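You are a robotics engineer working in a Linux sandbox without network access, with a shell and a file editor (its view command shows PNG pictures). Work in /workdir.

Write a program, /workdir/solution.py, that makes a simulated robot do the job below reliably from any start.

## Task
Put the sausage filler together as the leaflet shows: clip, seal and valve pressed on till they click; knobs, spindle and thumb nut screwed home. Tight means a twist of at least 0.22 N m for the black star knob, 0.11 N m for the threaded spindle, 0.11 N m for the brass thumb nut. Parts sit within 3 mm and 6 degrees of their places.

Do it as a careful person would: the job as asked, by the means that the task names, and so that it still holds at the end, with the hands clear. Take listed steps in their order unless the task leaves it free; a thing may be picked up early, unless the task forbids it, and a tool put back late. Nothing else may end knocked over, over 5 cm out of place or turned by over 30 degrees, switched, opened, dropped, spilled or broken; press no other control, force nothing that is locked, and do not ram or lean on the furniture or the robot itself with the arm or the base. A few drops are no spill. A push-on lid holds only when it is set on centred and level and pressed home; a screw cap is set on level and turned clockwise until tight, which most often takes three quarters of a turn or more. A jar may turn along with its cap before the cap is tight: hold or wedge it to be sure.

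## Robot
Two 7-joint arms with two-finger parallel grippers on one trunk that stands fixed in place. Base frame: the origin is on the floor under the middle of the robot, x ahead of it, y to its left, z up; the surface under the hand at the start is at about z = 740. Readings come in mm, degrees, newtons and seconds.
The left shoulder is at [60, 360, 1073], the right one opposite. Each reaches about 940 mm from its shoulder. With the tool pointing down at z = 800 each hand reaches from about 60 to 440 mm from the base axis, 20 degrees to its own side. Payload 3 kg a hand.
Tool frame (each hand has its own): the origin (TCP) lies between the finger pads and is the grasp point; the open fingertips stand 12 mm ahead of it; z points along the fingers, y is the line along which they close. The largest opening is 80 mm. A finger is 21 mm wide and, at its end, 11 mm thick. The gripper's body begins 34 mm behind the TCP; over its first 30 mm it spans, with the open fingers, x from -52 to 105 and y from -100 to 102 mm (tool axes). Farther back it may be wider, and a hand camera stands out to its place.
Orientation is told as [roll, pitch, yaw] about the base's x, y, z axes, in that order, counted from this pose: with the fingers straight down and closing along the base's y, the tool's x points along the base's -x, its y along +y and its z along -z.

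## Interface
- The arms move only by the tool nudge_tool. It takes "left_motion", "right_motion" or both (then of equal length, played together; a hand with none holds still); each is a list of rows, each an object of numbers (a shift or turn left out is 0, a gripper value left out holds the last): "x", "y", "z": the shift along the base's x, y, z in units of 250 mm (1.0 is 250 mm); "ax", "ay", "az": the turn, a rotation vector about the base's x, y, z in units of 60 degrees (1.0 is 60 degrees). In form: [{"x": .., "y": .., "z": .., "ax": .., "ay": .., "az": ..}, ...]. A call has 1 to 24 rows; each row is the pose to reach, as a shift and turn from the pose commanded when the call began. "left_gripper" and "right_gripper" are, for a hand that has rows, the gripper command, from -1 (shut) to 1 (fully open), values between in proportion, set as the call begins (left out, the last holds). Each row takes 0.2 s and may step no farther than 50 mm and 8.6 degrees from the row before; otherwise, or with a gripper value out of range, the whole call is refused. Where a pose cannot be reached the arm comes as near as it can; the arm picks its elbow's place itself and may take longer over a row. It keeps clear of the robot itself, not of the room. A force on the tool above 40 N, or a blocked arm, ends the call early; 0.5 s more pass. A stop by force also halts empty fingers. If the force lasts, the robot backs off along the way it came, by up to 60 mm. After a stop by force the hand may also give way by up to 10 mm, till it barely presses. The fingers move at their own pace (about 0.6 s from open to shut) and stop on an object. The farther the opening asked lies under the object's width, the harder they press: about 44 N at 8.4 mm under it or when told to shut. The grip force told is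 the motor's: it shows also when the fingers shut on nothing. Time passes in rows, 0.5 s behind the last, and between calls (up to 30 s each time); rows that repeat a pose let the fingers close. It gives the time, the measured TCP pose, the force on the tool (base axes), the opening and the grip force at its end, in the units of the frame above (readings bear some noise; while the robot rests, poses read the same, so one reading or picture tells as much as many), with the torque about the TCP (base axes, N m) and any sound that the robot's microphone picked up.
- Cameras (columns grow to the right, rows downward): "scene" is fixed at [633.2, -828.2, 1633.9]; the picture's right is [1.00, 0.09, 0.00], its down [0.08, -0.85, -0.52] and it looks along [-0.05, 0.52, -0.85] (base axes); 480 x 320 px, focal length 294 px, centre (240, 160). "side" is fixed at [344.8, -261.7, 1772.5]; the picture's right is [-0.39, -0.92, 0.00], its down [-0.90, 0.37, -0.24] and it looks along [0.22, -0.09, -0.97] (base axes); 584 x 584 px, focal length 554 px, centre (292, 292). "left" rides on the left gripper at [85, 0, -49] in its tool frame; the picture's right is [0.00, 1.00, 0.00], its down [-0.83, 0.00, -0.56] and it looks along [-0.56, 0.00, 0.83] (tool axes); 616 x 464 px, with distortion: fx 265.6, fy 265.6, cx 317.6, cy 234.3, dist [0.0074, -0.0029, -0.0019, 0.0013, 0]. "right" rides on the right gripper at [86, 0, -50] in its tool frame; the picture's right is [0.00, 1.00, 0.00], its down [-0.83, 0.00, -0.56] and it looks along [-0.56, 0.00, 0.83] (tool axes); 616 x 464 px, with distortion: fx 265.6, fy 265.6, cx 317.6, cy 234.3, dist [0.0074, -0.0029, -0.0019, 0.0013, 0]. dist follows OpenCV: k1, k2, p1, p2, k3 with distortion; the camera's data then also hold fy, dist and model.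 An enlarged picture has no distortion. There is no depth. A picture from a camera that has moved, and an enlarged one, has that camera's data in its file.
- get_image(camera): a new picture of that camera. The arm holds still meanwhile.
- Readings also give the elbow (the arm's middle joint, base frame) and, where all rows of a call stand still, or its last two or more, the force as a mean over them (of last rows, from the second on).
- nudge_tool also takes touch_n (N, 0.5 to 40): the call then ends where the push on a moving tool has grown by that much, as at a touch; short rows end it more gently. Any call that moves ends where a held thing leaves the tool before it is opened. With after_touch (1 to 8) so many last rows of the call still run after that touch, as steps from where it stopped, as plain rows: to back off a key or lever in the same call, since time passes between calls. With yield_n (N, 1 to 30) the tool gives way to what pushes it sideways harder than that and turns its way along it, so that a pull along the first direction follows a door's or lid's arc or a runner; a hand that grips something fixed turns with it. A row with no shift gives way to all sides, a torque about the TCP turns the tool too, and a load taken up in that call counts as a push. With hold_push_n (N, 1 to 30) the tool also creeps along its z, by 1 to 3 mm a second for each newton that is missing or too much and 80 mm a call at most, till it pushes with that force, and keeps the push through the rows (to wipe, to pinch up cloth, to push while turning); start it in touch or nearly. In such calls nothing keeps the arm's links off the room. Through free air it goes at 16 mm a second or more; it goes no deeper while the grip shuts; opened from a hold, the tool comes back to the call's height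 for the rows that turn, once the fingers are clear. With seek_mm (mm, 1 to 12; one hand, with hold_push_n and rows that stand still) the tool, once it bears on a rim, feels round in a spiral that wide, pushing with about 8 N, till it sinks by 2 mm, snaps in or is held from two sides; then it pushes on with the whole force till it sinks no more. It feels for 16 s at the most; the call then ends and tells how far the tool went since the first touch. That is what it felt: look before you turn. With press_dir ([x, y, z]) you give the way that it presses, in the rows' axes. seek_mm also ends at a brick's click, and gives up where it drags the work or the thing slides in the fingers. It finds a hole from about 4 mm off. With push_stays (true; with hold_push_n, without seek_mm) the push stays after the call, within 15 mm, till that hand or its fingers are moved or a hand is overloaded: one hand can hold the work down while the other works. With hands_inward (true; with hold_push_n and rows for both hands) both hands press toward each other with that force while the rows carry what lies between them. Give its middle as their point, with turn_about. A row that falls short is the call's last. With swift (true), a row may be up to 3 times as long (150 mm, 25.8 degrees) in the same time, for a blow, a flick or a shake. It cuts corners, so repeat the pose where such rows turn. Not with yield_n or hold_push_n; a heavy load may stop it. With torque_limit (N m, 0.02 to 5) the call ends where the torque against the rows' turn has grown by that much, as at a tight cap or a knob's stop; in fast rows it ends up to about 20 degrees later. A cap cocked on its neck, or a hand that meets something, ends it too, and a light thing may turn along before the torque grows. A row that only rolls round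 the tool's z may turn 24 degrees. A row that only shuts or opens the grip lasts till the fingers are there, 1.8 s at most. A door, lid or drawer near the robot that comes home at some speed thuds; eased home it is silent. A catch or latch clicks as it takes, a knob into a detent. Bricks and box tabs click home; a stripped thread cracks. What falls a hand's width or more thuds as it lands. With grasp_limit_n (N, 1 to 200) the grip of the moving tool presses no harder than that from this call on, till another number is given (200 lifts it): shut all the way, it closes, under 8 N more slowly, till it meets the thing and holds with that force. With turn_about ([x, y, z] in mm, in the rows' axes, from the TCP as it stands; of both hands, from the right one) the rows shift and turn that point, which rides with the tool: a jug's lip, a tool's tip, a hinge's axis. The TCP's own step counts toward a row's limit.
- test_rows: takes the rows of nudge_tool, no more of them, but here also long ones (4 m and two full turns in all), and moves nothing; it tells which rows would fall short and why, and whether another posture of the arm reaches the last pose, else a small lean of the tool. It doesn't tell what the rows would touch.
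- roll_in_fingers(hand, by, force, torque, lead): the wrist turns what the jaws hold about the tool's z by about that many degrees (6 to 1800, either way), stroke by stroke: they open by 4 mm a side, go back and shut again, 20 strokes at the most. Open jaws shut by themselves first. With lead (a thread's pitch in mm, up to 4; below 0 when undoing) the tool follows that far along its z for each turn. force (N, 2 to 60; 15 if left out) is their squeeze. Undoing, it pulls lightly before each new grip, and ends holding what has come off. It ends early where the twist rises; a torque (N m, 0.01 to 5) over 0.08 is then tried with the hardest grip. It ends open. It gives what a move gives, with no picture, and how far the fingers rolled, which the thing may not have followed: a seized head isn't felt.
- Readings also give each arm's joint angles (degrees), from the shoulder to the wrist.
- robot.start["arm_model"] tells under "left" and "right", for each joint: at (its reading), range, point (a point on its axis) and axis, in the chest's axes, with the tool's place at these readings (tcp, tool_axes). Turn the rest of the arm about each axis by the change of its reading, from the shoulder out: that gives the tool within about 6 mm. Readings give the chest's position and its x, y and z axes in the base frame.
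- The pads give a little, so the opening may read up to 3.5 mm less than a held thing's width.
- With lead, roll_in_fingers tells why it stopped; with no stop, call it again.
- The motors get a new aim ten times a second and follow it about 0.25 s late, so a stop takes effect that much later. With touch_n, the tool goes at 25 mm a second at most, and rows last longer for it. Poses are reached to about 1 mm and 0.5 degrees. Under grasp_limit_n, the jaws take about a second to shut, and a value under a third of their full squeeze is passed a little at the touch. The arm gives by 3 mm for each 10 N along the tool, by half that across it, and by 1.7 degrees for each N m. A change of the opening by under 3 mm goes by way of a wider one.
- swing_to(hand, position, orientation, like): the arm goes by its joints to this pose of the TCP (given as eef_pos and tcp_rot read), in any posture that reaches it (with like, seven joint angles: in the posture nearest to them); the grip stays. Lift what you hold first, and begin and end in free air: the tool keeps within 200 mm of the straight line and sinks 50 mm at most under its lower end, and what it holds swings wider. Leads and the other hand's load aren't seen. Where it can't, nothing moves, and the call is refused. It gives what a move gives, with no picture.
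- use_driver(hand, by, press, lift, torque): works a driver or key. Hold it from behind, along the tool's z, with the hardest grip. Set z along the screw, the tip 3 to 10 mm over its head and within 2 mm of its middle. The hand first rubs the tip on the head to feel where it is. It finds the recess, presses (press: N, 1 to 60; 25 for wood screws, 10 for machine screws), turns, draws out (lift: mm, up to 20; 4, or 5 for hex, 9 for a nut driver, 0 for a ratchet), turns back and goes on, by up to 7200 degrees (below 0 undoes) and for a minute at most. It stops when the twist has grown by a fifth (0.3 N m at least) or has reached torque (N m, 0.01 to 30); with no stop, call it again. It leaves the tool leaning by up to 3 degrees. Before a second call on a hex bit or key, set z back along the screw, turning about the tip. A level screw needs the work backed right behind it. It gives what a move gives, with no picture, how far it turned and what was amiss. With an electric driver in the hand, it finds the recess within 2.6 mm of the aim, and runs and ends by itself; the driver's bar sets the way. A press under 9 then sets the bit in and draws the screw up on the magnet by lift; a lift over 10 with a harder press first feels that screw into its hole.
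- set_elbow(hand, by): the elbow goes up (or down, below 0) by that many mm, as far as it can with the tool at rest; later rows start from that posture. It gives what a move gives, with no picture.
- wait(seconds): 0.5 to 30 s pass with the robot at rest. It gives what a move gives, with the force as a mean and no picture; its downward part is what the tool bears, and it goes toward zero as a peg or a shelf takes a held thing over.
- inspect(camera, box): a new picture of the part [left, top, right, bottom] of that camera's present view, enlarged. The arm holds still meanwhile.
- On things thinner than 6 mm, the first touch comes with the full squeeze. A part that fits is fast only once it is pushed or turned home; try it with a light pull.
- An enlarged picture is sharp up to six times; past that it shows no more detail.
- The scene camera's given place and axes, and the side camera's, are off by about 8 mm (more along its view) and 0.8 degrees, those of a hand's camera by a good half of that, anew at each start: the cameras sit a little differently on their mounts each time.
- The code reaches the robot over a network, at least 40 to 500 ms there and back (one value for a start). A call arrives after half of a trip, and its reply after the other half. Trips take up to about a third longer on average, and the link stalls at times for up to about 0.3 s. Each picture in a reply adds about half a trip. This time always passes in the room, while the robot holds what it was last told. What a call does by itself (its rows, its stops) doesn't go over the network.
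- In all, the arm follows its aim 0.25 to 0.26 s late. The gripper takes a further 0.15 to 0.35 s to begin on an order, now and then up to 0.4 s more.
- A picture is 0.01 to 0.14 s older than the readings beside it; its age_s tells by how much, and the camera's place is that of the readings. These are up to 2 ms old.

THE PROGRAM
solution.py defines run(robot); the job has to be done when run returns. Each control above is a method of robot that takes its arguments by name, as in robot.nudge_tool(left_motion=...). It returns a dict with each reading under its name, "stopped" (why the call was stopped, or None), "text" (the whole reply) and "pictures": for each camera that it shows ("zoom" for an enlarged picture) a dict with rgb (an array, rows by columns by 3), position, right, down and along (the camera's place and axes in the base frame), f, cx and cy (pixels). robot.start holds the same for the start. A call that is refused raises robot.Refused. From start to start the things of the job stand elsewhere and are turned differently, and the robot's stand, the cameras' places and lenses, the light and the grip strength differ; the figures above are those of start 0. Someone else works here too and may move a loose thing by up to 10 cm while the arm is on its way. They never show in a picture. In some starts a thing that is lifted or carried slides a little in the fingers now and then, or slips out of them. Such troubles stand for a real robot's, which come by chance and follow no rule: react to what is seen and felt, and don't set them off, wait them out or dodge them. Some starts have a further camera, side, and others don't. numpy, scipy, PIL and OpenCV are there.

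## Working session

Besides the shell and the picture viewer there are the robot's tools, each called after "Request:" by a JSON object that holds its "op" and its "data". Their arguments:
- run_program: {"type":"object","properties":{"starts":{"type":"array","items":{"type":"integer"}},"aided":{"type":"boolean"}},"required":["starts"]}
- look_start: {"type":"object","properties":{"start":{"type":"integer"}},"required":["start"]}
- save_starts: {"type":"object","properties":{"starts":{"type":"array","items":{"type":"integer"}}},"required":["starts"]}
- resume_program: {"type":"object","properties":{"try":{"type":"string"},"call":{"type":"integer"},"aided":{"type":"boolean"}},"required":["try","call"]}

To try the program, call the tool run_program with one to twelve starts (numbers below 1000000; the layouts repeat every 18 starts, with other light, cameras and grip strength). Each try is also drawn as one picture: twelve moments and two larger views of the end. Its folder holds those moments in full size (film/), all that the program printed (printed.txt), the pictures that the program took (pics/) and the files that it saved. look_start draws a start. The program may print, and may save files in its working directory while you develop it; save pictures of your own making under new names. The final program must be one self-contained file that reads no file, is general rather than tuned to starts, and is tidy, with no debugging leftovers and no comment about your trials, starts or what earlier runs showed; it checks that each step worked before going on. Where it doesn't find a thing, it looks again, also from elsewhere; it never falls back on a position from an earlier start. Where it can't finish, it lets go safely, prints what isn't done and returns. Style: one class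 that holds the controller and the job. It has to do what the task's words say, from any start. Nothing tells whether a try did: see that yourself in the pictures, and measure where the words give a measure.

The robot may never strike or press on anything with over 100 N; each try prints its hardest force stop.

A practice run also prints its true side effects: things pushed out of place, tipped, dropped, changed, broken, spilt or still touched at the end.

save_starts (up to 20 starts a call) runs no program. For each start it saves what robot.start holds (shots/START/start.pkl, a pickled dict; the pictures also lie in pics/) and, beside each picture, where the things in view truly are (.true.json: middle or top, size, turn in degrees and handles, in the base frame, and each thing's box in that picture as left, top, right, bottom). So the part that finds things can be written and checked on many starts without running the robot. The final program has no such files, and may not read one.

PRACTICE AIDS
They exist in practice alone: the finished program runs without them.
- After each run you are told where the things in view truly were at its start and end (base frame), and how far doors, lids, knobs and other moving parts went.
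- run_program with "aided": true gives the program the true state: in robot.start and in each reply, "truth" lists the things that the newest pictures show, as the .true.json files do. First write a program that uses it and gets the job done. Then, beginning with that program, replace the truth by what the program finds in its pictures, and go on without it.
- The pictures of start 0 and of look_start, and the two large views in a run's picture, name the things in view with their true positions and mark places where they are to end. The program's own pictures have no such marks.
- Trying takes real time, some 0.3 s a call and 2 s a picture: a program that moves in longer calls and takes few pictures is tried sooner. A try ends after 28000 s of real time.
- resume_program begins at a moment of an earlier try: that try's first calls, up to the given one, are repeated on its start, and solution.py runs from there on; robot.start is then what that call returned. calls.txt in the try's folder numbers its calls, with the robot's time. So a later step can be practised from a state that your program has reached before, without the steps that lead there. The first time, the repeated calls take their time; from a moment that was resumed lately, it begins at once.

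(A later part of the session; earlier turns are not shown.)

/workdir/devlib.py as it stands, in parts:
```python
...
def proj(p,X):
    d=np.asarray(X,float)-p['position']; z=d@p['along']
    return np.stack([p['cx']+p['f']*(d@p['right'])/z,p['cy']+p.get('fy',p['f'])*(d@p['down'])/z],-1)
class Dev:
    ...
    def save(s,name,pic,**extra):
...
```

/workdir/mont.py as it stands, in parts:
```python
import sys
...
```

View /workdir/m1.png

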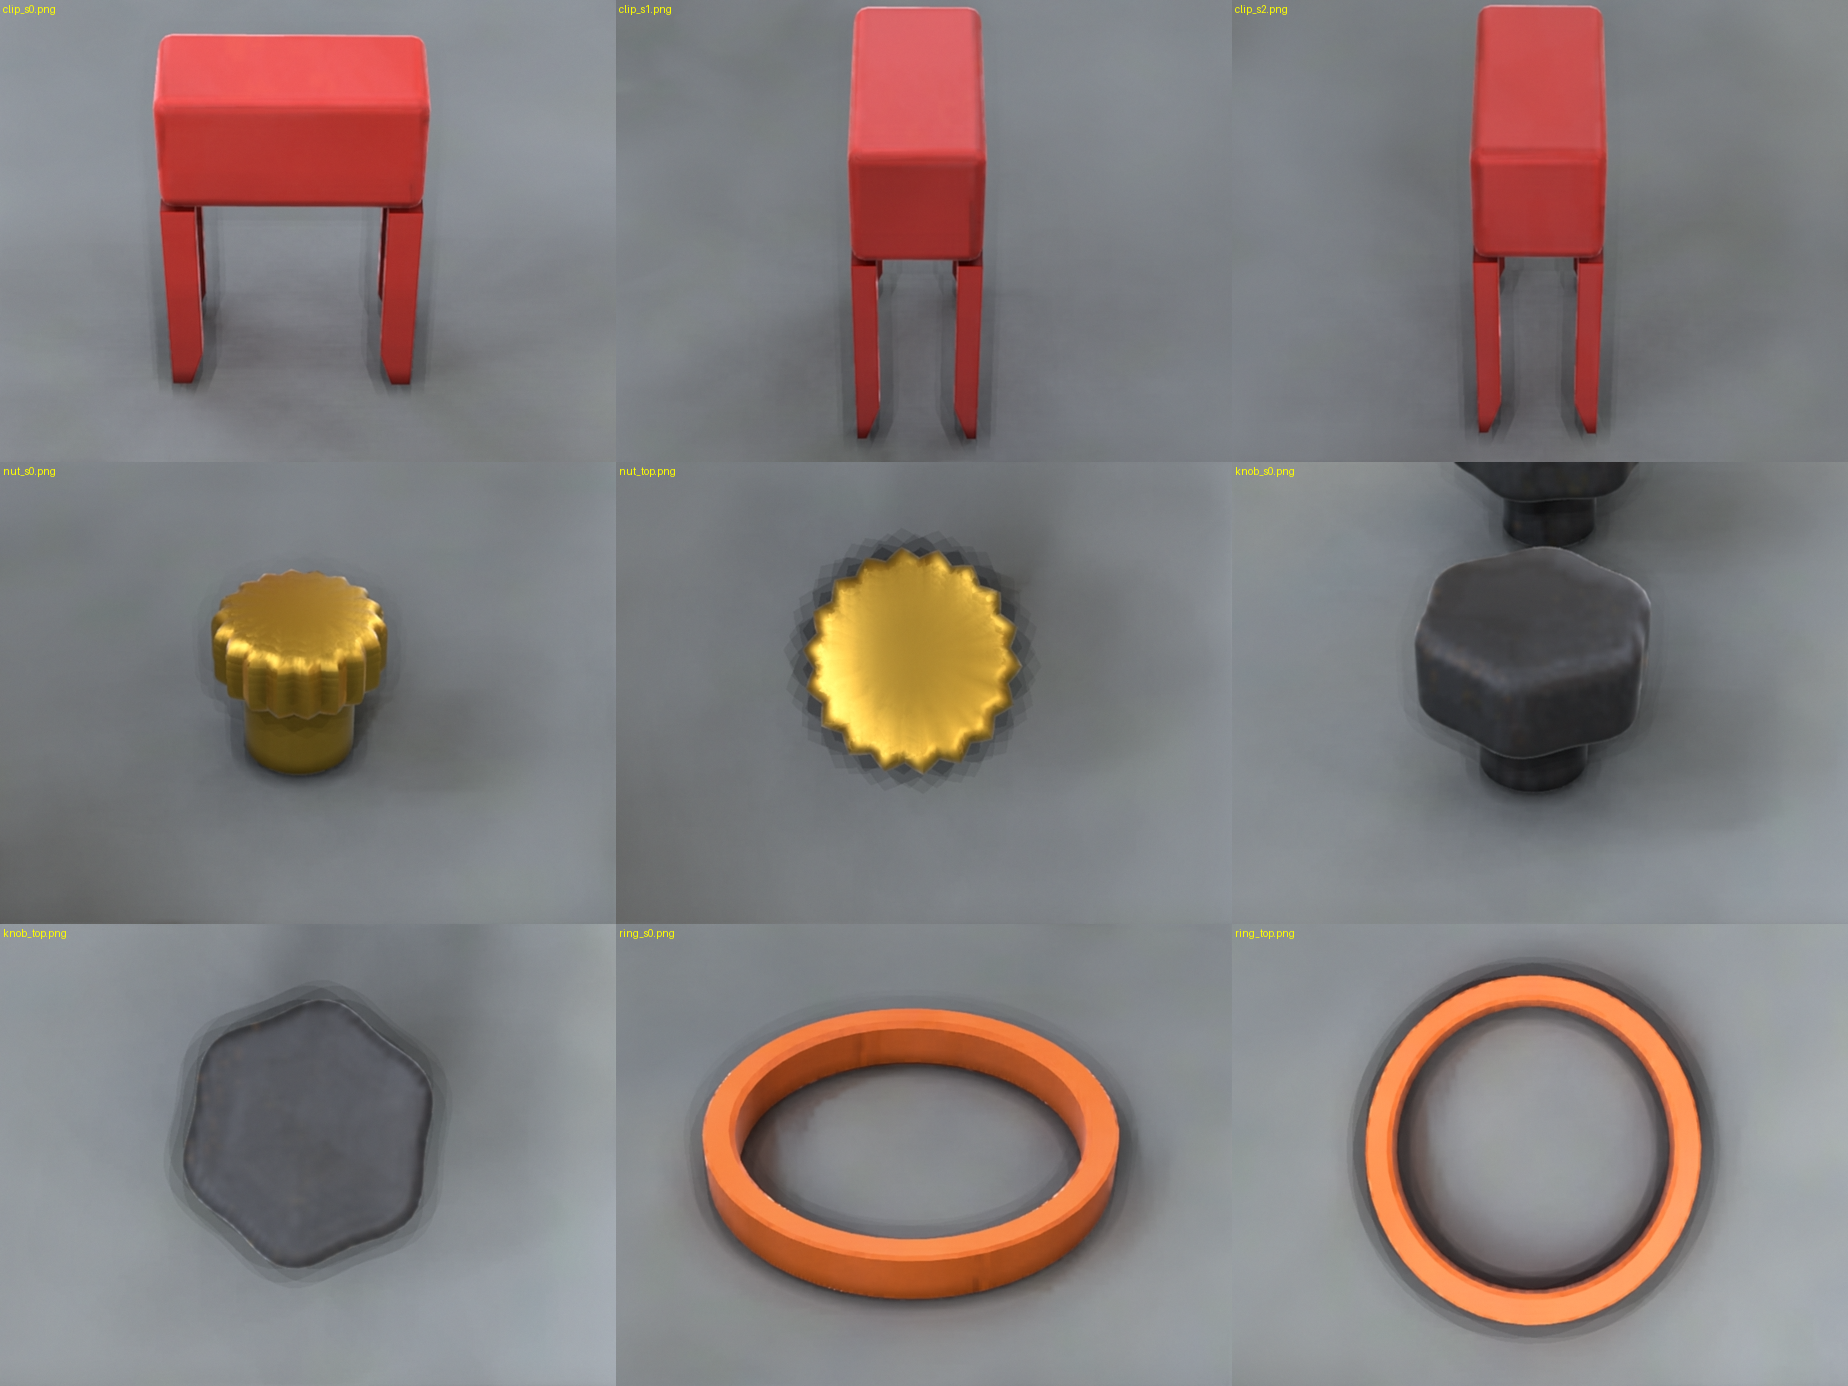

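View /workdir/m2.png

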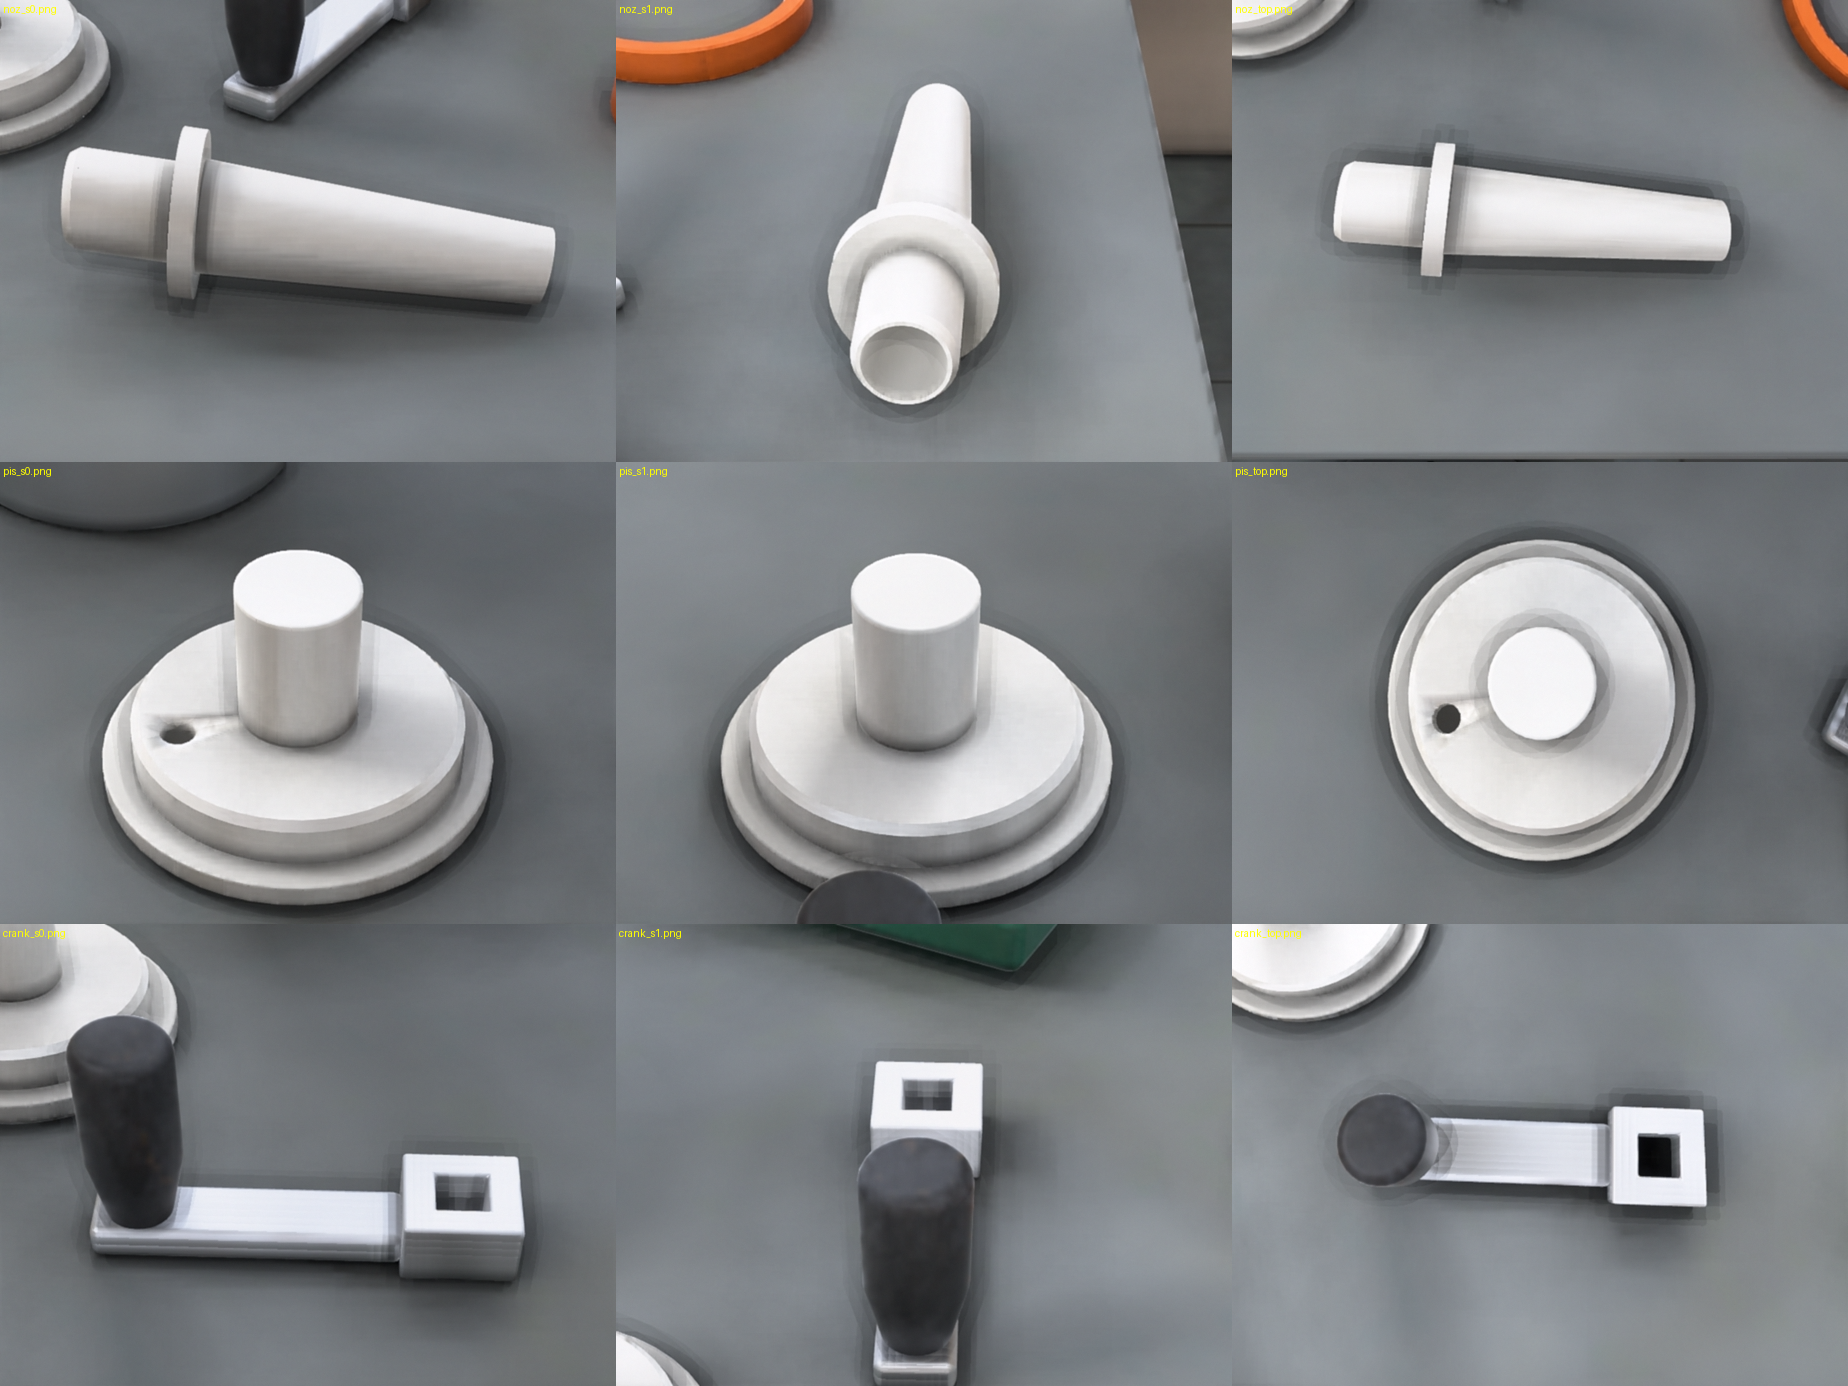

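View /workdir/m3.png

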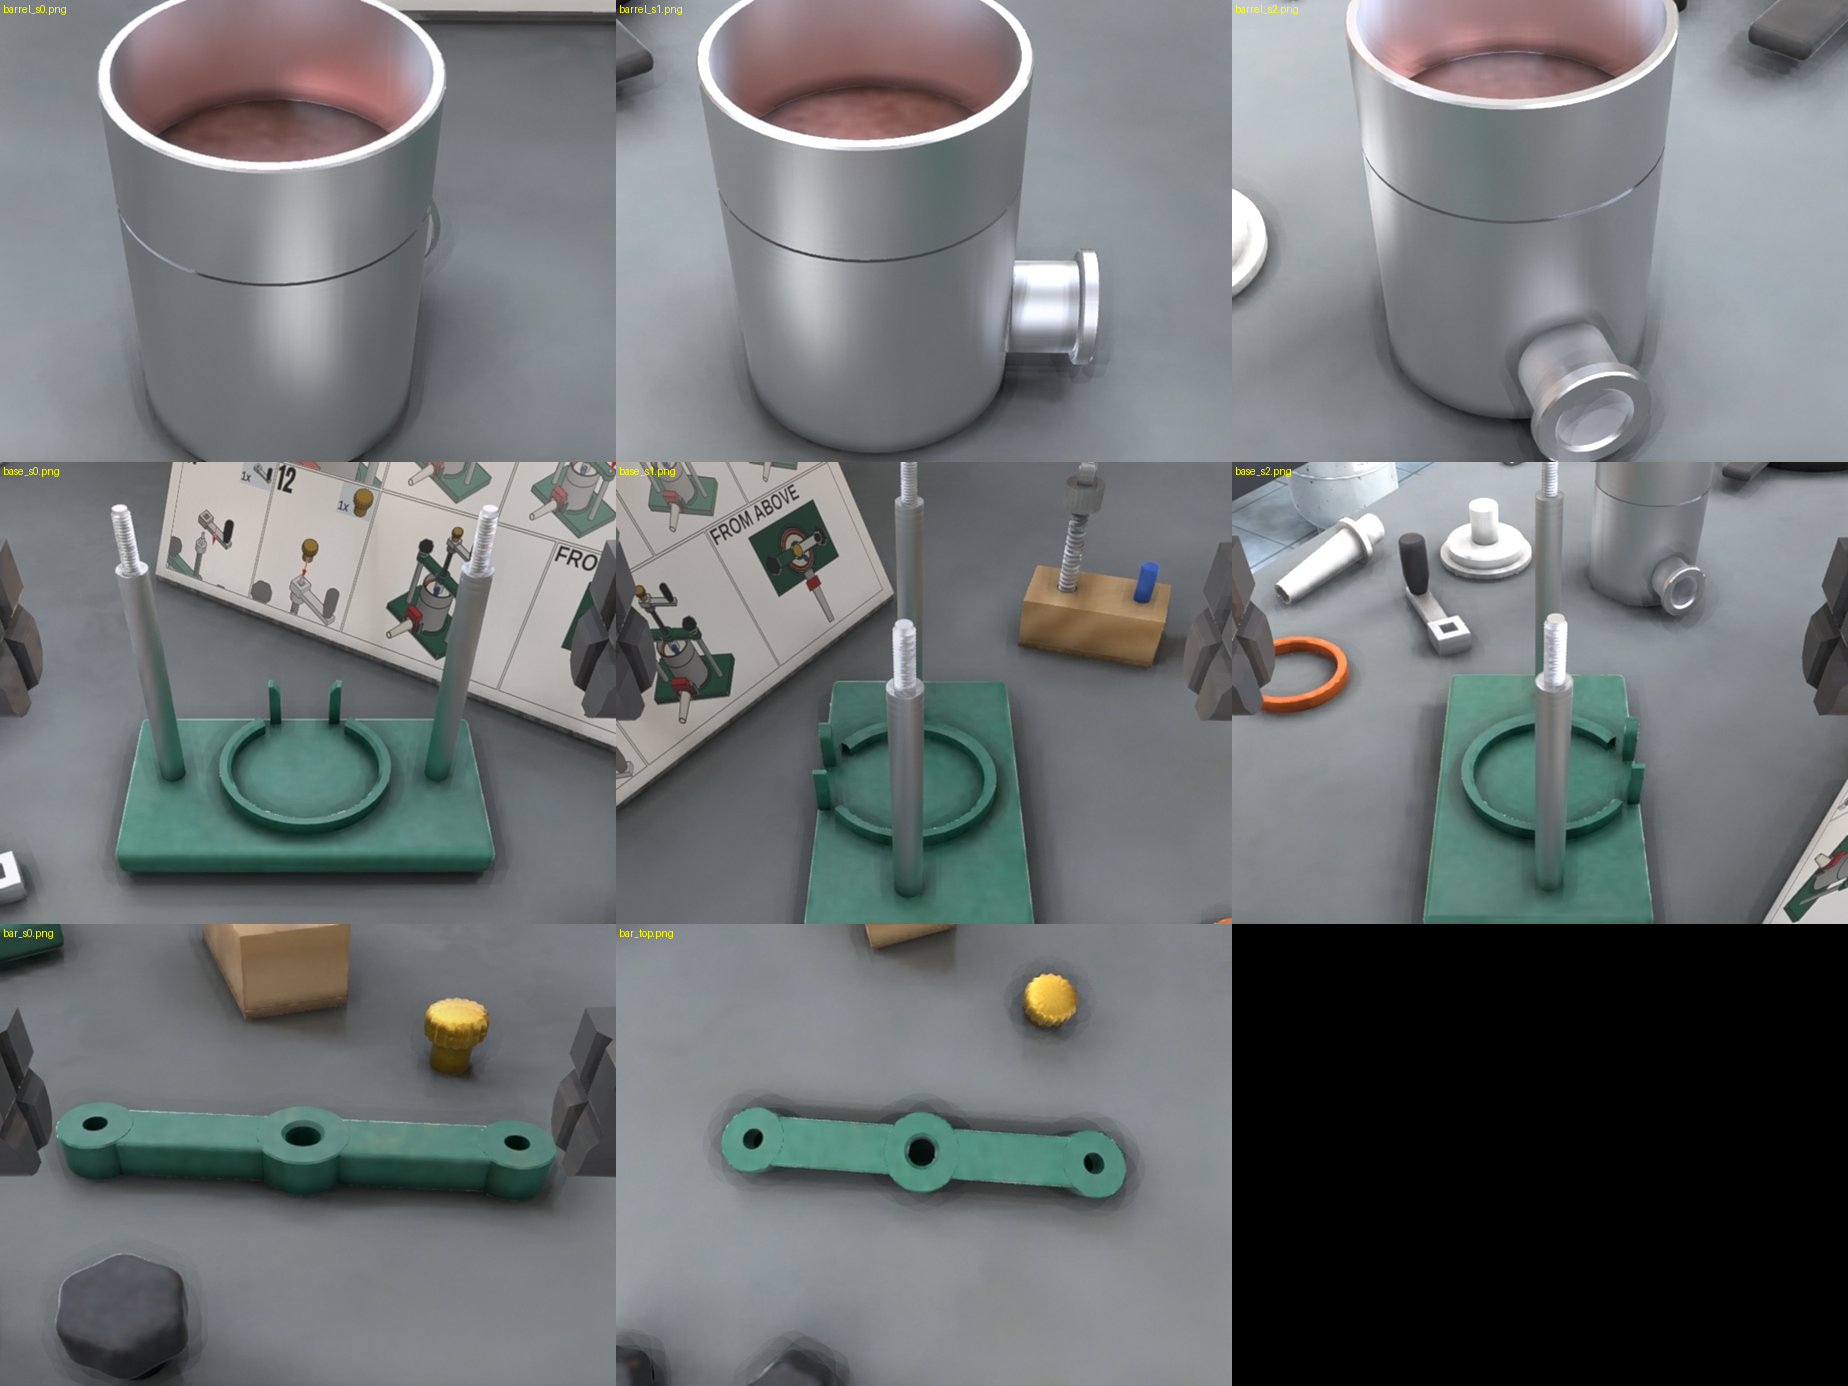

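View /workdir/m4.png

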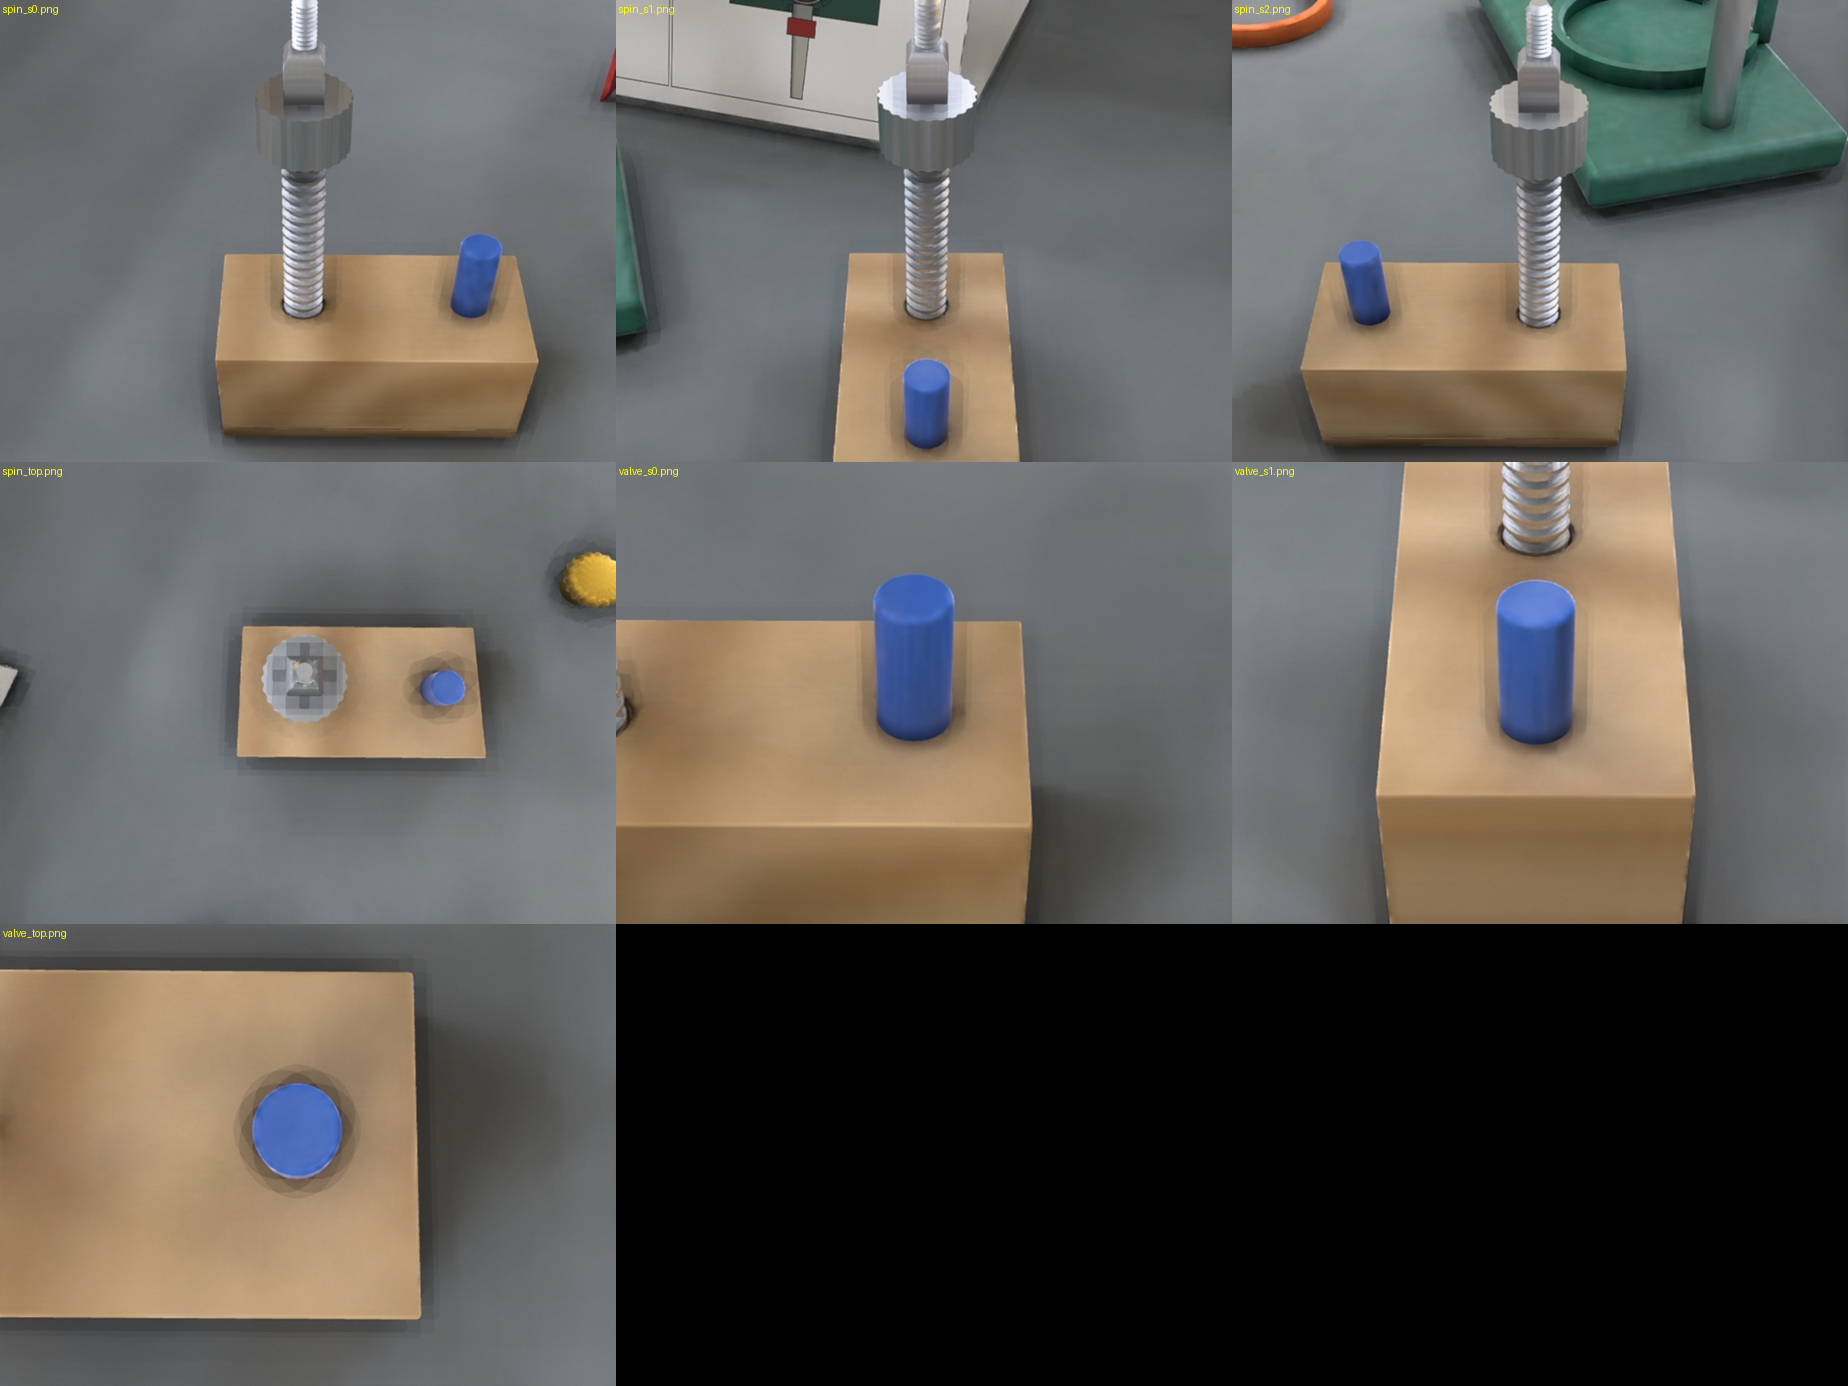

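```bash
cd /workdir; cat runs/004_start0/pics/*zoom.json | head -c 900; echo; cat > vis.py <<'E'
import numpy as np, cv2
from scipy.spatial.transform import Rotation
from scipy.ndimage import map_coordinates

def pose(p=(0,0,0), yaw=0.0, rotvec=None):
    T=np.eye(4); T[:3,3]=p
    T[:3,:3]=Rotation.from_rotvec((0,0,yaw) if rotvec is None else rotvec,degrees=True).as_matrix()
    return T
def apply(T,X): return np.asarray(X,float)@T[:3,:3].T+T[:3,3]
inv=np.linalg.inv

def loft(rings, closed=False):
    """Skin over rings of equally many points (counter-clockwise, listed from the bottom over the outside to the top)."""
    rings=np.asarray(rings,float); m,n,_=rings.shape
    V=rings.reshape(-1,3); F=[]
    j=np.arange(n); k=(j+1)%n
    for i in range(m if closed else m-1):
        a,b=i*n,(i+1)%m*n
        F+= [np.c_[a+j,a+k,b+k],np.c_[a+j,b+k,b+j]]
    if not closed:
        V=np.vstack([V,rings[0].mean(0),rings[-1].mean(0)]); top=(m-1)*n
        F+= [np.c_[k,j,0*j+m*n],np.c_[top+j,top+k,0*j+m*n+1]]
    return V,np.vstack(F)
def lathe(profile, at=None, closed=False, n=40, lobes=0, depth=0.0):
    a=np.arange(n)*2*np.pi/n; s=(1+np.pi**2/(3*n*n))*(1-depth*(1-np.cos(lobes*a))/2)
    V,F=loft([np.c_[r*s*np.cos(a),r*s*np.sin(a),0*a+z] for r,z in profile],closed)
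    return (V if at is None else apply(at,V)),F
def box(x0,x1,y0,y1,z0,z1):
    x0,x1=sorted((x0,x1)); y0,y1=sorted((y0,y1))
    return loft([[(x0,y0,z),(x1,y0,z),(x1,y1,z),(x0,y1,z)] for z in (z0,z1)])

class Shape:
    def __init__(self,*pieces):
        V,F,n=[],[],0
        for v,f in pieces:
            V.append(v);F.append(f+n);n+=len(v)
        self.V=np.vstack(V); self.F=np.vstack(F)
        t=self.V[self.F]; N=np.cross(t[:,1]-t[:,0],t[:,2]-t[:,0]); self.N=N/np.linalg.norm(N,axis=1,keepdims=True).clip(1e-12)
        half=np.sort(np.concatenate([self.F[:,[0,1]],self.F[:,[1,2]],self.F[:,[2,0]]]),axis=1)
        order=np.lexsort(half.T); face=order%len(self.F)
        E,sides=half[order[::2]],np.c_[face[::2],face[1::2]]
        bend=(self.N[sides[:,0]]*self.N[sides[:,1]]).sum(1)
        keep=bend<0.99999
        self.E,self.sides,self.sharp=E[keep],sides[keep],bend[keep]<0.5
    def facing(self,eye):
        return ((eye-self.V[self.F[:,0]])*self.N).sum(1)>0

class View:
    def __init__(self,pic,T=None):
        self.rgb=pic['rgb']; self.f=np.array([pic['f'],pic.get('fy',pic['f'])]); self.c=np.array([pic['cx'],pic['cy']],float)
        if T is None:
            T=np.eye(4); T[:3,:3]=Rotation.from_matrix(np.c_[pic['right'],pic['down'],pic['along']]).as_matrix(); T[:3,3]=pic['position']
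        self.T=T; self.cache={}
    def pixel(self,C): return C[...,:2]/C[...,2:]*self.f+self.c
    def project(self,X): return self.pixel(apply(inv(self.T),X))
    def ray(self,uv):
        uv=np.asarray(uv,float); d=np.concatenate([(uv-self.c)/self.f,np.ones(uv.shape[:-1]+(1,))],-1)
        return d@self.T[:3,:3].T
    def on_plane(self,uv,z):
        d=self.ray(uv); return self.T[:3,3]+d*((z-self.T[2,3])/d[...,2:])
    def smooth(self,s):
        if s not in self.cache: self.cache[s]=cv2.GaussianBlur(self.rgb.astype(np.float32),(0,0),s)
        return self.cache[s]
    def hidden(self,C,bodies,slack=0.4):
        uv=self.pixel(C); out=np.zeros(len(C),bool)
        for shape,T in bodies:
            M=inv(self.T)@T; W=apply(M,shape.V)
            F=shape.F[shape.facing(inv(M)[:3,3])&(W[shape.F,2].min(1)>5)]
            if not len(F) or not len(C): continue
            P=self.pixel(W[F]); lo,hi=P.min(1),P.max(1)
            i,k=np.nonzero((uv[:,None,0]>lo[:,0])&(uv[:,None,0]<hi[:,0])&(uv[:,None,1]>lo[:,1])&(uv[:,None,1]<hi[:,1]))
            D=P[k]-uv[i,None]; A,B=D[:,[1,2,0]],D[:,[2,0,1]]
            w=A[...,0]*B[...,1]-A[...,1]*B[...,0]; tot=w.sum(1,keepdims=True); w=w/np.where(abs(tot)<1e-9,1e-9,tot)
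            out[i[(w.min(1)>0)&((w/W[F[k],2]).sum(1)*(C[i,2]-slack)>1)]]=True
        return out
    def outline(self,shape,T,others=(),step=5.0,creases=True):
        """-> edge index, share along it, image normal, is-contour"""
        M=inv(self.T)@T; W=apply(M,shape.V); front=shape.facing(inv(M)[:3,3])[shape.sides]
        contour=front[:,0]!=front[:,1]
        e=np.nonzero((contour|(shape.sharp&front.all(1)&creases))&(W[shape.E,2].min(1)>10))[0]
        P=self.pixel(W[shape.E[e]]); d=P[:,1]-P[:,0]; L=np.linalg.norm(d,axis=1).clip(1e-6,3000)
        end=np.cumsum(L); s=np.arange(step/2,end[-1] if len(e) else 0,step); k=np.searchsorted(end,s)
        t=1-(end[k]-s)/L[k]; nrm=d[k][:,::-1]*(1,-1); nrm/=np.linalg.norm(nrm,axis=1,keepdims=True).clip(1e-9); e=e[k]
        C=W[shape.E[e,0]]*(1-t[:,None])+W[shape.E[e,1]]*t[:,None]
        uv=self.pixel(C); h,w=self.rgb.shape[:2]
        out=shape.N[shape.sides[e]].sum(1)@M[:3,:3].T
        nrm*=np.where(((self.pixel(C+0.01*out)-uv)*nrm).sum(1)<0,-1,1)[:,None]
        ok=(uv>3).all(1)&(uv<(w-4,h-4)).all(1)
        ok[ok]=~self.hidden(C[ok],[(shape,T),*others])
        return e[ok],t[ok],nrm[ok],contour[e[ok]]
    def strength(self,uv,nrm,reach,blur):
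        s=np.arange(-reach-1,reach+1.01); Q=(uv[:,None]+nrm[:,None]*s[:,None]-0.5).astype(np.float32)
        I=cv2.remap(self.smooth(blur),Q[...,0],Q[...,1],cv2.INTER_LINEAR,borderMode=cv2.BORDER_REPLICATE)
        return np.linalg.norm(I[:,2:]-I[:,:-2],axis=2)/2
    def match(self,uv,nrm,reach,blur=1.0):
        G=self.strength(uv,nrm,reach+1,blur); s=np.arange(-reach,reach+1)
        mid=G[:,1:-1]; peak=(mid>=G[:,:-2])&(mid>G[:,2:])
        k=(np.sqrt(mid)*peak*np.exp(-0.7*(s/reach)**2)).argmax(1); i=np.arange(len(k))
        a,b,c=G[i,k],G[i,k+1],G[i,k+2]
        return s[k]+0.5*(a-c)/np.minimum(a-2*b+c,-1e-6)*peak[i,k],b*peak[i,k]
def edge_points(shape,e,t,V=None):
    V=shape.V if V is None else V
    return V[shape.E[e,0]]*(1-t[:,None])+V[shape.E[e,1]]*t[:,None]
def draw(view,bodies,img=None,col=(255,0,255),others=()):
    img=view.rgb.copy() if img is None else img
    for i,(s,T) in enumerate(bodies):
        e,t,n,c=view.outline(s,T,[b for j,b in enumerate(bodies) if j!=i]+list(others),step=4)
        for (u,v),cc in zip(view.project(apply(T,edge_points(s,e,t))),c):
            cv2.circle(img,(int((u-.5)*16),int((v-.5)*16)),12,col if cc else (0,255,255),-1,cv2.LINE_AA,4)
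    return img
E
cat > dims.py <<'E'
from vis import *
import pickle,glob,json,sys
from PIL import Image
OUT=lambda z:pose((0,0,z),rotvec=(90,0,0))   # local z -> -y
def models(d):
    class D: pass
    D=D(); D.__dict__.update(d); M={}
    M['clip']=lambda:[box(-D.cl_x,D.cl_x,-D.cl_y,D.cl_y,D.cl_z,D.cl_h)]+[box(a*D.cl_xi,a*D.cl_xo,b*D.cl_yi,b*D.cl_yo,D.cl_0,D.cl_z) for a in(1,-1) for b in(1,-1)]
    M['nut']=lambda:[lathe([(D.n_r0,0),(D.n_r0,D.n_z),(D.n_r,D.n_z),(D.n_r,D.n_h-1.2),(D.n_r-1.2,D.n_h)])]
    M['knob']=lambda:[lathe([(D.k_r0,0),(D.k_r0,D.k_z)]),lathe([(D.k_r-1.5,D.k_z),(D.k_r,D.k_z+1.5),(D.k_r,D.k_h-1.5),(D.k_r-1.5,D.k_h)],n=48,lobes=6,depth=D.k_d/10)]
    M['ring']=lambda:[lathe([(D.r_o,0),(D.r_o,D.r_h),(D.r_i+1,D.r_h),(D.r_i,D.r_h-1),(D.r_i,0)],closed=True,n=48)]
    M['noz']=lambda:[lathe([(D.z_s-1.5,-D.z_l),(D.z_s,-D.z_l+2),(D.z_s,0),(D.z_f,0),(D.z_f,D.z_t),(D.z_c,D.z_t),(D.z_e,D.z_L)])]
    M['pis']=lambda:[lathe([(D.p_r,0),(D.p_r,D.p_z),(D.p_r1,D.p_z),(D.p_r1,D.p_z1-1.2),(D.p_r1-1.2,D.p_z1),(D.p_b,D.p_z1),(D.p_b,D.p_h-.5),(D.p_b-.5,D.p_h)],n=48),lathe([(D.p_hr,D.p_z1-.1),(D.p_hr,D.p_z1+.1)],pose((D.p_hx,0,0)),n=16)]
    def sq(a,z): return [(a,a,z),(-a,a,z),(-a,-a,z),(a,-a,z)]
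    M['crank']=lambda:[loft([sq(D.c_o,0),sq(D.c_o,D.c_h),sq(D.c_i,D.c_h),sq(D.c_i,0)],True),box(D.c_o,D.c_l,-D.c_w,D.c_w,0,D.c_t),lathe([(D.c_r0,D.c_t),(D.c_r,D.c_z),(D.c_r,D.c_H-1.5),(D.c_r-1.5,D.c_H)],pose((D.c_x,0,0)),n=24)]
    M['barrel']=lambda:[lathe([(D.b_r,0),(D.b_r,D.b_h),(D.b_i,D.b_h),(D.b_i,D.b_m)],n=48),lathe([(D.b_n,37),(D.b_n,D.b_f0),(D.b_f,D.b_f0),(D.b_f,D.b_f1),(D.b_b,D.b_f1),(D.b_b,45)],OUT(D.b_z),n=32)]
    M['base']=lambda:[box(-D.a_x,D.a_x,D.a_y0,D.a_y1,D.a_z0,D.a_z),lathe([(D.a_ro,D.a_z),(D.a_ro,D.a_rz),(D.a_ri,D.a_rz),(D.a_ri,D.a_z)],closed=True,n=48)]+[lathe([(D.a_pr,D.a_z),(D.a_pr,D.a_pz),(D.a_sr,D.a_pz),(D.a_sr,D.a_h-1),(D.a_sr-.8,D.a_h)],pose((s*D.a_px,0,0)),n=20) for s in(1,-1)]+[box(s*D.a_li,s*D.a_lo,D.a_ly0,D.a_ly1,D.a_z,D.a_lz) for s in(1,-1)]
    def eye(x,r,h): return lathe([(r,0),(r,D.g_h),(h,D.g_h),(h,0)],pose((x,0,0)),closed=True,n=32)
    M['bar']=lambda:[eye(0,D.g_r,D.g_c),eye(D.g_x,D.g_e,D.g_eh),eye(-D.g_x,D.g_e,D.g_eh)]+[box(s*11,s*(D.g_x-7),-D.g_w,D.g_w,0,D.g_h-.02) for s in(1,-1)]
    M['spin']=lambda:[lathe([(D.s_r,30),(D.s_r,D.s_z0),(D.s_c,D.s_z0),(D.s_c,D.s_z1),(D.s_t,D.s_z1),(D.s_t,D.s_h)],n=32),loft([sq(D.s_q,D.s_z1),sq(D.s_q,D.s_z2),sq(D.s_q-1.5,D.s_z2+3)])]
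    M['valve']=lambda:[lathe([(D.v_r,0),(D.v_r,D.v_h-.6),(D.v_r-.6,D.v_h)],n=32)]
    M['block']=lambda:[box(-D.w_x,D.w_x,-D.w_y,D.w_y,0,D.w_h)]
    return M
d0=dict(cl_x=19,cl_y=9,cl_z=32,cl_h=48,cl_xi=13.7,cl_xo=19,cl_yi=5.2,cl_yo=9,cl_0=0,n_r0=7.5,n_z=13,n_r=12,n_h=22,k_r0=8.5,k_z=12,k_r=17.3,k_h=26,k_d=1.2,r_o=36.5,r_h=9,r_i=30.5,
 z_s=10,z_l=20,z_f=16.5,z_t=5,z_c=11,z_e=7.5,z_L=83,p_r=36.5,p_z=4,p_r1=30.5,p_z1=13,p_b=11,p_h=40,p_hr=3,p_hx=22,c_o=12,c_h=12,c_i=5.5,c_l=76,c_w=8,c_t=6,c_r0=6.5,c_r=9.5,c_z=18,c_H=45,c_x=67,
 b_r=40,b_h=100,b_i=37,b_m=66,b_n=13.5,b_f0=62,b_f=16.5,b_f1=66,b_b=10.3,b_z=26,a_x=100,a_y0=-52,a_y1=61,a_z0=2,a_z=14,a_ro=46,a_ri=41,a_rz=22,a_pr=7,a_pz=134,a_sr=4,a_h=158,a_px=75,a_li=14,a_lo=19,a_ly0=-52,a_ly1=-44,a_lz=40,
 g_h=14,g_r=16.5,g_c=8,g_x=75,g_e=13,g_eh=4.5,g_w=11,s_r=6,s_z0=78,s_c=11.5,s_z1=93,s_t=3,s_h=118,s_q=5,s_z2=102,v_r=6,v_h=22,w_x=25,w_y=48,w_h=34)
P0=dict(clip=(651,-690,740,53),nut=(636,-548,740,0),knob=(479,-369,740,171),ring=(527,-238,740,0),pis=(543,-32,740,107),crank=(565+27,-129-17,740,148),barrel=(674-10.6,2+7.5,740,55),base=(733+3.8,-249+2.5,740,123),bar=(566,-485,740,-94),spin=(749,-461,744,-73),valve=(699,-477,774,0),block=(728,-468,740,-73),noz=(459+2.2,-122+31.2,756.4,86))
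def T_of(n,p):
    T=pose(p[:3],p[3])
    return T@pose(rotvec=(0,-97+p[4],0)) if n=='noz' else T
files=sorted(glob.glob('runs/004_start0/*.pkl'))
views={f.split('/')[-1][:-4]:View(pickle.load(open(f,'rb'))) for f in files}
obs=[(k,k.split('_')[0]) for k in views]+[(k,'block') for k in views if k[:4] in('spin','valv')]+[(k,'valve') for k in views if k[:4]=='spin']+[('base_s2',n) for n in('noz','pis','crank','barrel','ring')]+[('bar_s0','nut'),('bar_top','nut'),('base_s1','block'),('base_s1','spin')]
T0={k:v.T.copy() for k,v in views.items()}
par=dict(d0); sig={k:1.5 for k in d0}
for n,p in P0.items():
    for i,x in enumerate(list(p)+[0]): par[f'{n}{i}']=x; sig[f'{n}{i}']=[.7,.7,.05,1,1][i]
sig['noz2']=1; sig['spin2']=0.01
for i in range(7): par[f'cam{i}']=0; sig[f'cam{i}']=[4,4,4,.5,.5,.5,.001][i]
for k in views:
    for i in range(6): par[f'{k}.{i}']=0; sig[f'{k}.{i}']=[.4,.4,.4,.06,.06,.06][i]
sig['cam6']=.3
F0={k:v.f.copy() for k,v in views.items()}
prior=dict(par)
def cam(k,par):
    g=lambda n,r:[par[f'{n}{i}'] for i in r]
    views[k].f=F0[k]*(1+par['cam6']/100)
    views[k].T=T0[k]@pose(g(k+'.',(0,1,2)),rotvec=g(k+'.',(3,4,5)))@pose(g('cam',(0,1,2)),rotvec=g('cam',(3,4,5)))
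def Tn(n,par): return T_of(n,[par[f'{n}{i}'] for i in range(5)])
names=list(par); idx={n:i for i,n in enumerate(names)}
pre=dict(clip='cl_',nut='n_',knob='k_',ring='r_',noz='z_',pis='p_',crank='c_',barrel='b_',base='a_',bar='g_',spin='s_',valve='v_',block='w_')
def verts(n,par): return np.vstack([v for v,f in models(par)[n]()])
for it,reach in enumerate([30,24,18,14,10,8,6,5,4,4,3,3]):
    S={n:Shape(*m()) for n,m in models(par).items()}
    H=np.diag([1/sig[n]**2*(1 if (it>2 or n not in d0) else 1e4) for n in names]); b=H@np.array([prior[n]-par[n] for n in names]); rep=[]
    for k,n in obs:
        cam(k,par); v=views[k]; T=Tn(n,par)
        e,t,nrm,c=v.outline(S[n],T,[(S[m],Tn(m,par)) for kk,m in obs if kk==k and m!=n],step=4)
        if len(e)<5: continue
        def uv(p,V=None):
            cam(k,p); return (v.project(apply(Tn(n,p),edge_points(S[n],e,t,V)))*nrm).sum(1)
        off,g=v.match(v.project(apply(T,edge_points(S[n],e,t))),nrm,reach,1.0)
        w=np.minimum(g/12,1)**2/(1+(off/(reach/3))**2)**2*np.where(c,1,.4)/4
        use=[q for q in names if q.startswith(pre[n]) and q in d0]+[f'{n}{i}' for i in range(5)]+[f'cam{i}' for i in range(7)]+[f'{k}.{i}' for i in range(6)]
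        u0=uv(par); J=[]
        for q in use:
            p=dict(par); p[q]+=1e-3; J.append((uv(p,verts(n,p) if q in d0 else None)-u0)/1e-3)
        J=np.array(J).T; ii=[idx[q] for q in use]
        H[np.ix_(ii,ii)]+=J.T@(J*w[:,None]); b[ii]+=J.T@(w*off); rep.append(np.median(abs(off)))
    dx=np.linalg.solve(H,b)
    for n,x in zip(names,dx): par[n]+=x
    print(it,np.round(np.mean(rep),2),[round(float(par[f'cam{i}']),2) for i in range(7)])
print(' '.join(f'{k}={par[k]:.2f}' for k in d0))
for n in P0: print(n,np.round([par[f'{n}{i}']-prior[f'{n}{i}'] for i in range(5)],2))
print('view noise',np.std([[par[f'{k}.{i}'] for i in range(6)] for k in views],0).round(3))
S={n:Shape(*m()) for n,m in models(par).items()}
import os; os.makedirs('ov',exist_ok=True)
for k,v in views.items():
    cam(k,par); Image.fromarray(draw(v,[(S[n],Tn(n,par)) for kk,n in obs if kk==k])).save(f'ov/{k}.png')
E
time python3 dims.py; cd ov; python3 ../mont.py 4 0.8 180 base_s0.png base_s2.png barrel_s1.png barrel_s2.png clip_s0.png crank_s0.png pis_s0.png noz_top.png spin_s0.png knob_top.png bar_s0.png ring_s0.png; mv m.png ..
```

```text
{"position": [486.3, -566.1, 908.4], "right": [0.6057, 0.7956, -0.0019], "down": [0.6594, -0.5006, 0.5608], "along": [0.4453, -0.341, -0.828], "f": 1568.1, "cx": 315.0, "cy": -358.5, "age_s": 0.016}{"position": [526.0, -854.6, 908.1], "right": [-0.7962, 0.6051, -0.001], "down": [0.4982, 0.6566, 0.5664], "along": [0.3433, 0.4504, -0.8242], "f": 1587.2, "cx": 309.2, "cy": -368.6, "age_s": 0.016}{"position": [773.7, -526.2, 909.6], "right": [0.7996, -0.6005, 0.0002], "down": [-0.4979, -0.6627, 0.5594], "along": [-0.3357, -0.4474, -0.8289], "f": 1568.1, "cx": 309.1, "cy": -364.4, "age_s": 0.019}{"position": [635.6, -540.7, 941.9], "right": [1.0, 0.0008, 0.0003], "down":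 [0.0007, -0.9456, 0.3253], "along": [0.0006, -0.3253, -0.9456], "f": 1503.0, "cx": 314.6, "cy": 695.1, "age_s": 0.033}{"position": [635.8, -343.8, 896.3], "right": [1.0, 0.0007, -0.0001], "down": [0.0005, -0.8293, 0.5587], "a
0 5.5 [0.6, -1.05, -2.07, 0.03, -0.15, -0.01, 0.67]
1 2.26 [0.74, -1.28, -2.29, 0.02, -0.18, -0.01, 0.77]
2 1.74 [0.8, -1.2, -1.8, 0.04, -0.19, 0.02, 0.57]
3 1.52 [0.69, -1.54, -1.3, 0.05, -0.2, 0.05, 0.21]
4 0.82 [0.64, -1.68, -1.41, 0.04, -0.19, 0.06, 0.23]
5 0.63 [0.59, -1.79, -1.46, 0.04, -0.19, 0.05, 0.18]
6 0.56 [0.54, -1.87, -1.43, 0.04, -0.19, 0.04, 0.16]
7 0.51 [0.51, -1.88, -1.35, 0.04, -0.18, 0.03, 0.14]
8 0.48 [0.5, -1.89, -1.27, 0.04, -0.18, 0.03, 0.14]
9 0.46 [0.48, -1.9, -1.23, 0.03, -0.18, 0.03, 0.14]
10 0.44 [0.47, -1.89, -1.16, 0.03, -0.18, 0.03, 0.13]
11 0.43 [0.46, -1.89, -1.15, 0.03, -0.18, 0.03, 0.14]
cl_x=18.70 cl_y=9.02 cl_z=31.56 cl_h=46.70 cl_xi=13.97 cl_xo=18.95 cl_yi=5.77 cl_yo=9.19 cl_0=-0.41 n_r0=8.28 n_z=13.16 n_r=11.74 n_h=22.16 k_r0=8.47 k_z=11.70 k_r=16.67 k_h=25.60 k_d=-0.02 r_o=37.07 r_h=7.75 r_i=31.49 z_s=10.21 z_l=23.14 z_f=16.97 z_t=5.09 z_c=11.58 z_e=8.00 z_L=80.49 p_r=37.05 p_z=4.01 p_r1=31.02 p_z1=12.78 p_b=10.97 p_h=38.53 p_hr=3.15 p_hx=22.78 c_o=11.97 c_h=11.45 c_i=5.38 c_l=75.75 c_w=7.98 c_t=4.66 c_r0=6.31 c_r=9.69 c_z=17.92 c_H=43.52 c_x=65.97 b_r=40.88 b_h=98.95 b_i=37.82 b_m=65.75 b_n=13.53 b_f0=61.51 b_f=16.95 b_f1=65.42 b_b=11.28 b_z=20.96 a_x=99.56 a_y0=-50.78 a_y1=61.74 a_z0=5.01 a_z=17.57 a_ro=44.88 a_ri=43.48 a_rz=22.27 a_pr=6.94 a_pz=133.22 a_sr=3.92 a_h=157.06 a_px=74.93 a_li=14.62 a_lo=20.77 a_ly0=-49.60 a_ly1=-43.17 a_lz=40.00 g_h=13.23 g_r=16.81 g_c=6.32 g_x=74.99 g_e=13.70 g_eh=4.37 g_w=10.47 s_r=5.93 s_z0=78.58 s_c=12.07 s_z1=94.76 s_t=2.92 s_h=117.64 s_q=5.01 s_z2=103.18 v_r=5.93 v_h=21.86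 w_x=24.93 w_y=47.84 w_h=33.60
clip [-0.67 -0.28 -0.   -0.45  0.  ]
nut [-0.42  0.31 -0.01  0.    0.  ]
knob [-0.4   0.16 -0.   -0.02  0.  ]
ring [-0.38 -0.64 -0.01 -0.99  0.  ]
pis [-0.47  0.03  0.03 -0.18  0.  ]
crank [-0.27 -0.79  0.01 -0.18  0.  ]
barrel [-0.19 -0.81 -0.   -0.5   0.  ]
base [ 0.89 -0.23  0.01  0.01  0.  ]
bar [-0.7   0.01 -0.   -0.38  0.  ]
spin [-0.54 -0.4  -0.   -0.16  0.  ]
valve [-0.2   0.62 -0.03 -0.02  0.  ]
block [-0.57  0.27  0.02 -0.24  0.  ]
noz [-0.88 -2.33 -0.69 -0.04  0.23]
view noise [0.297 0.396 0.32  0.041 0.029 0.019]
real	0m10.371s
user	0m12.035s
sys	0m0.200s
```

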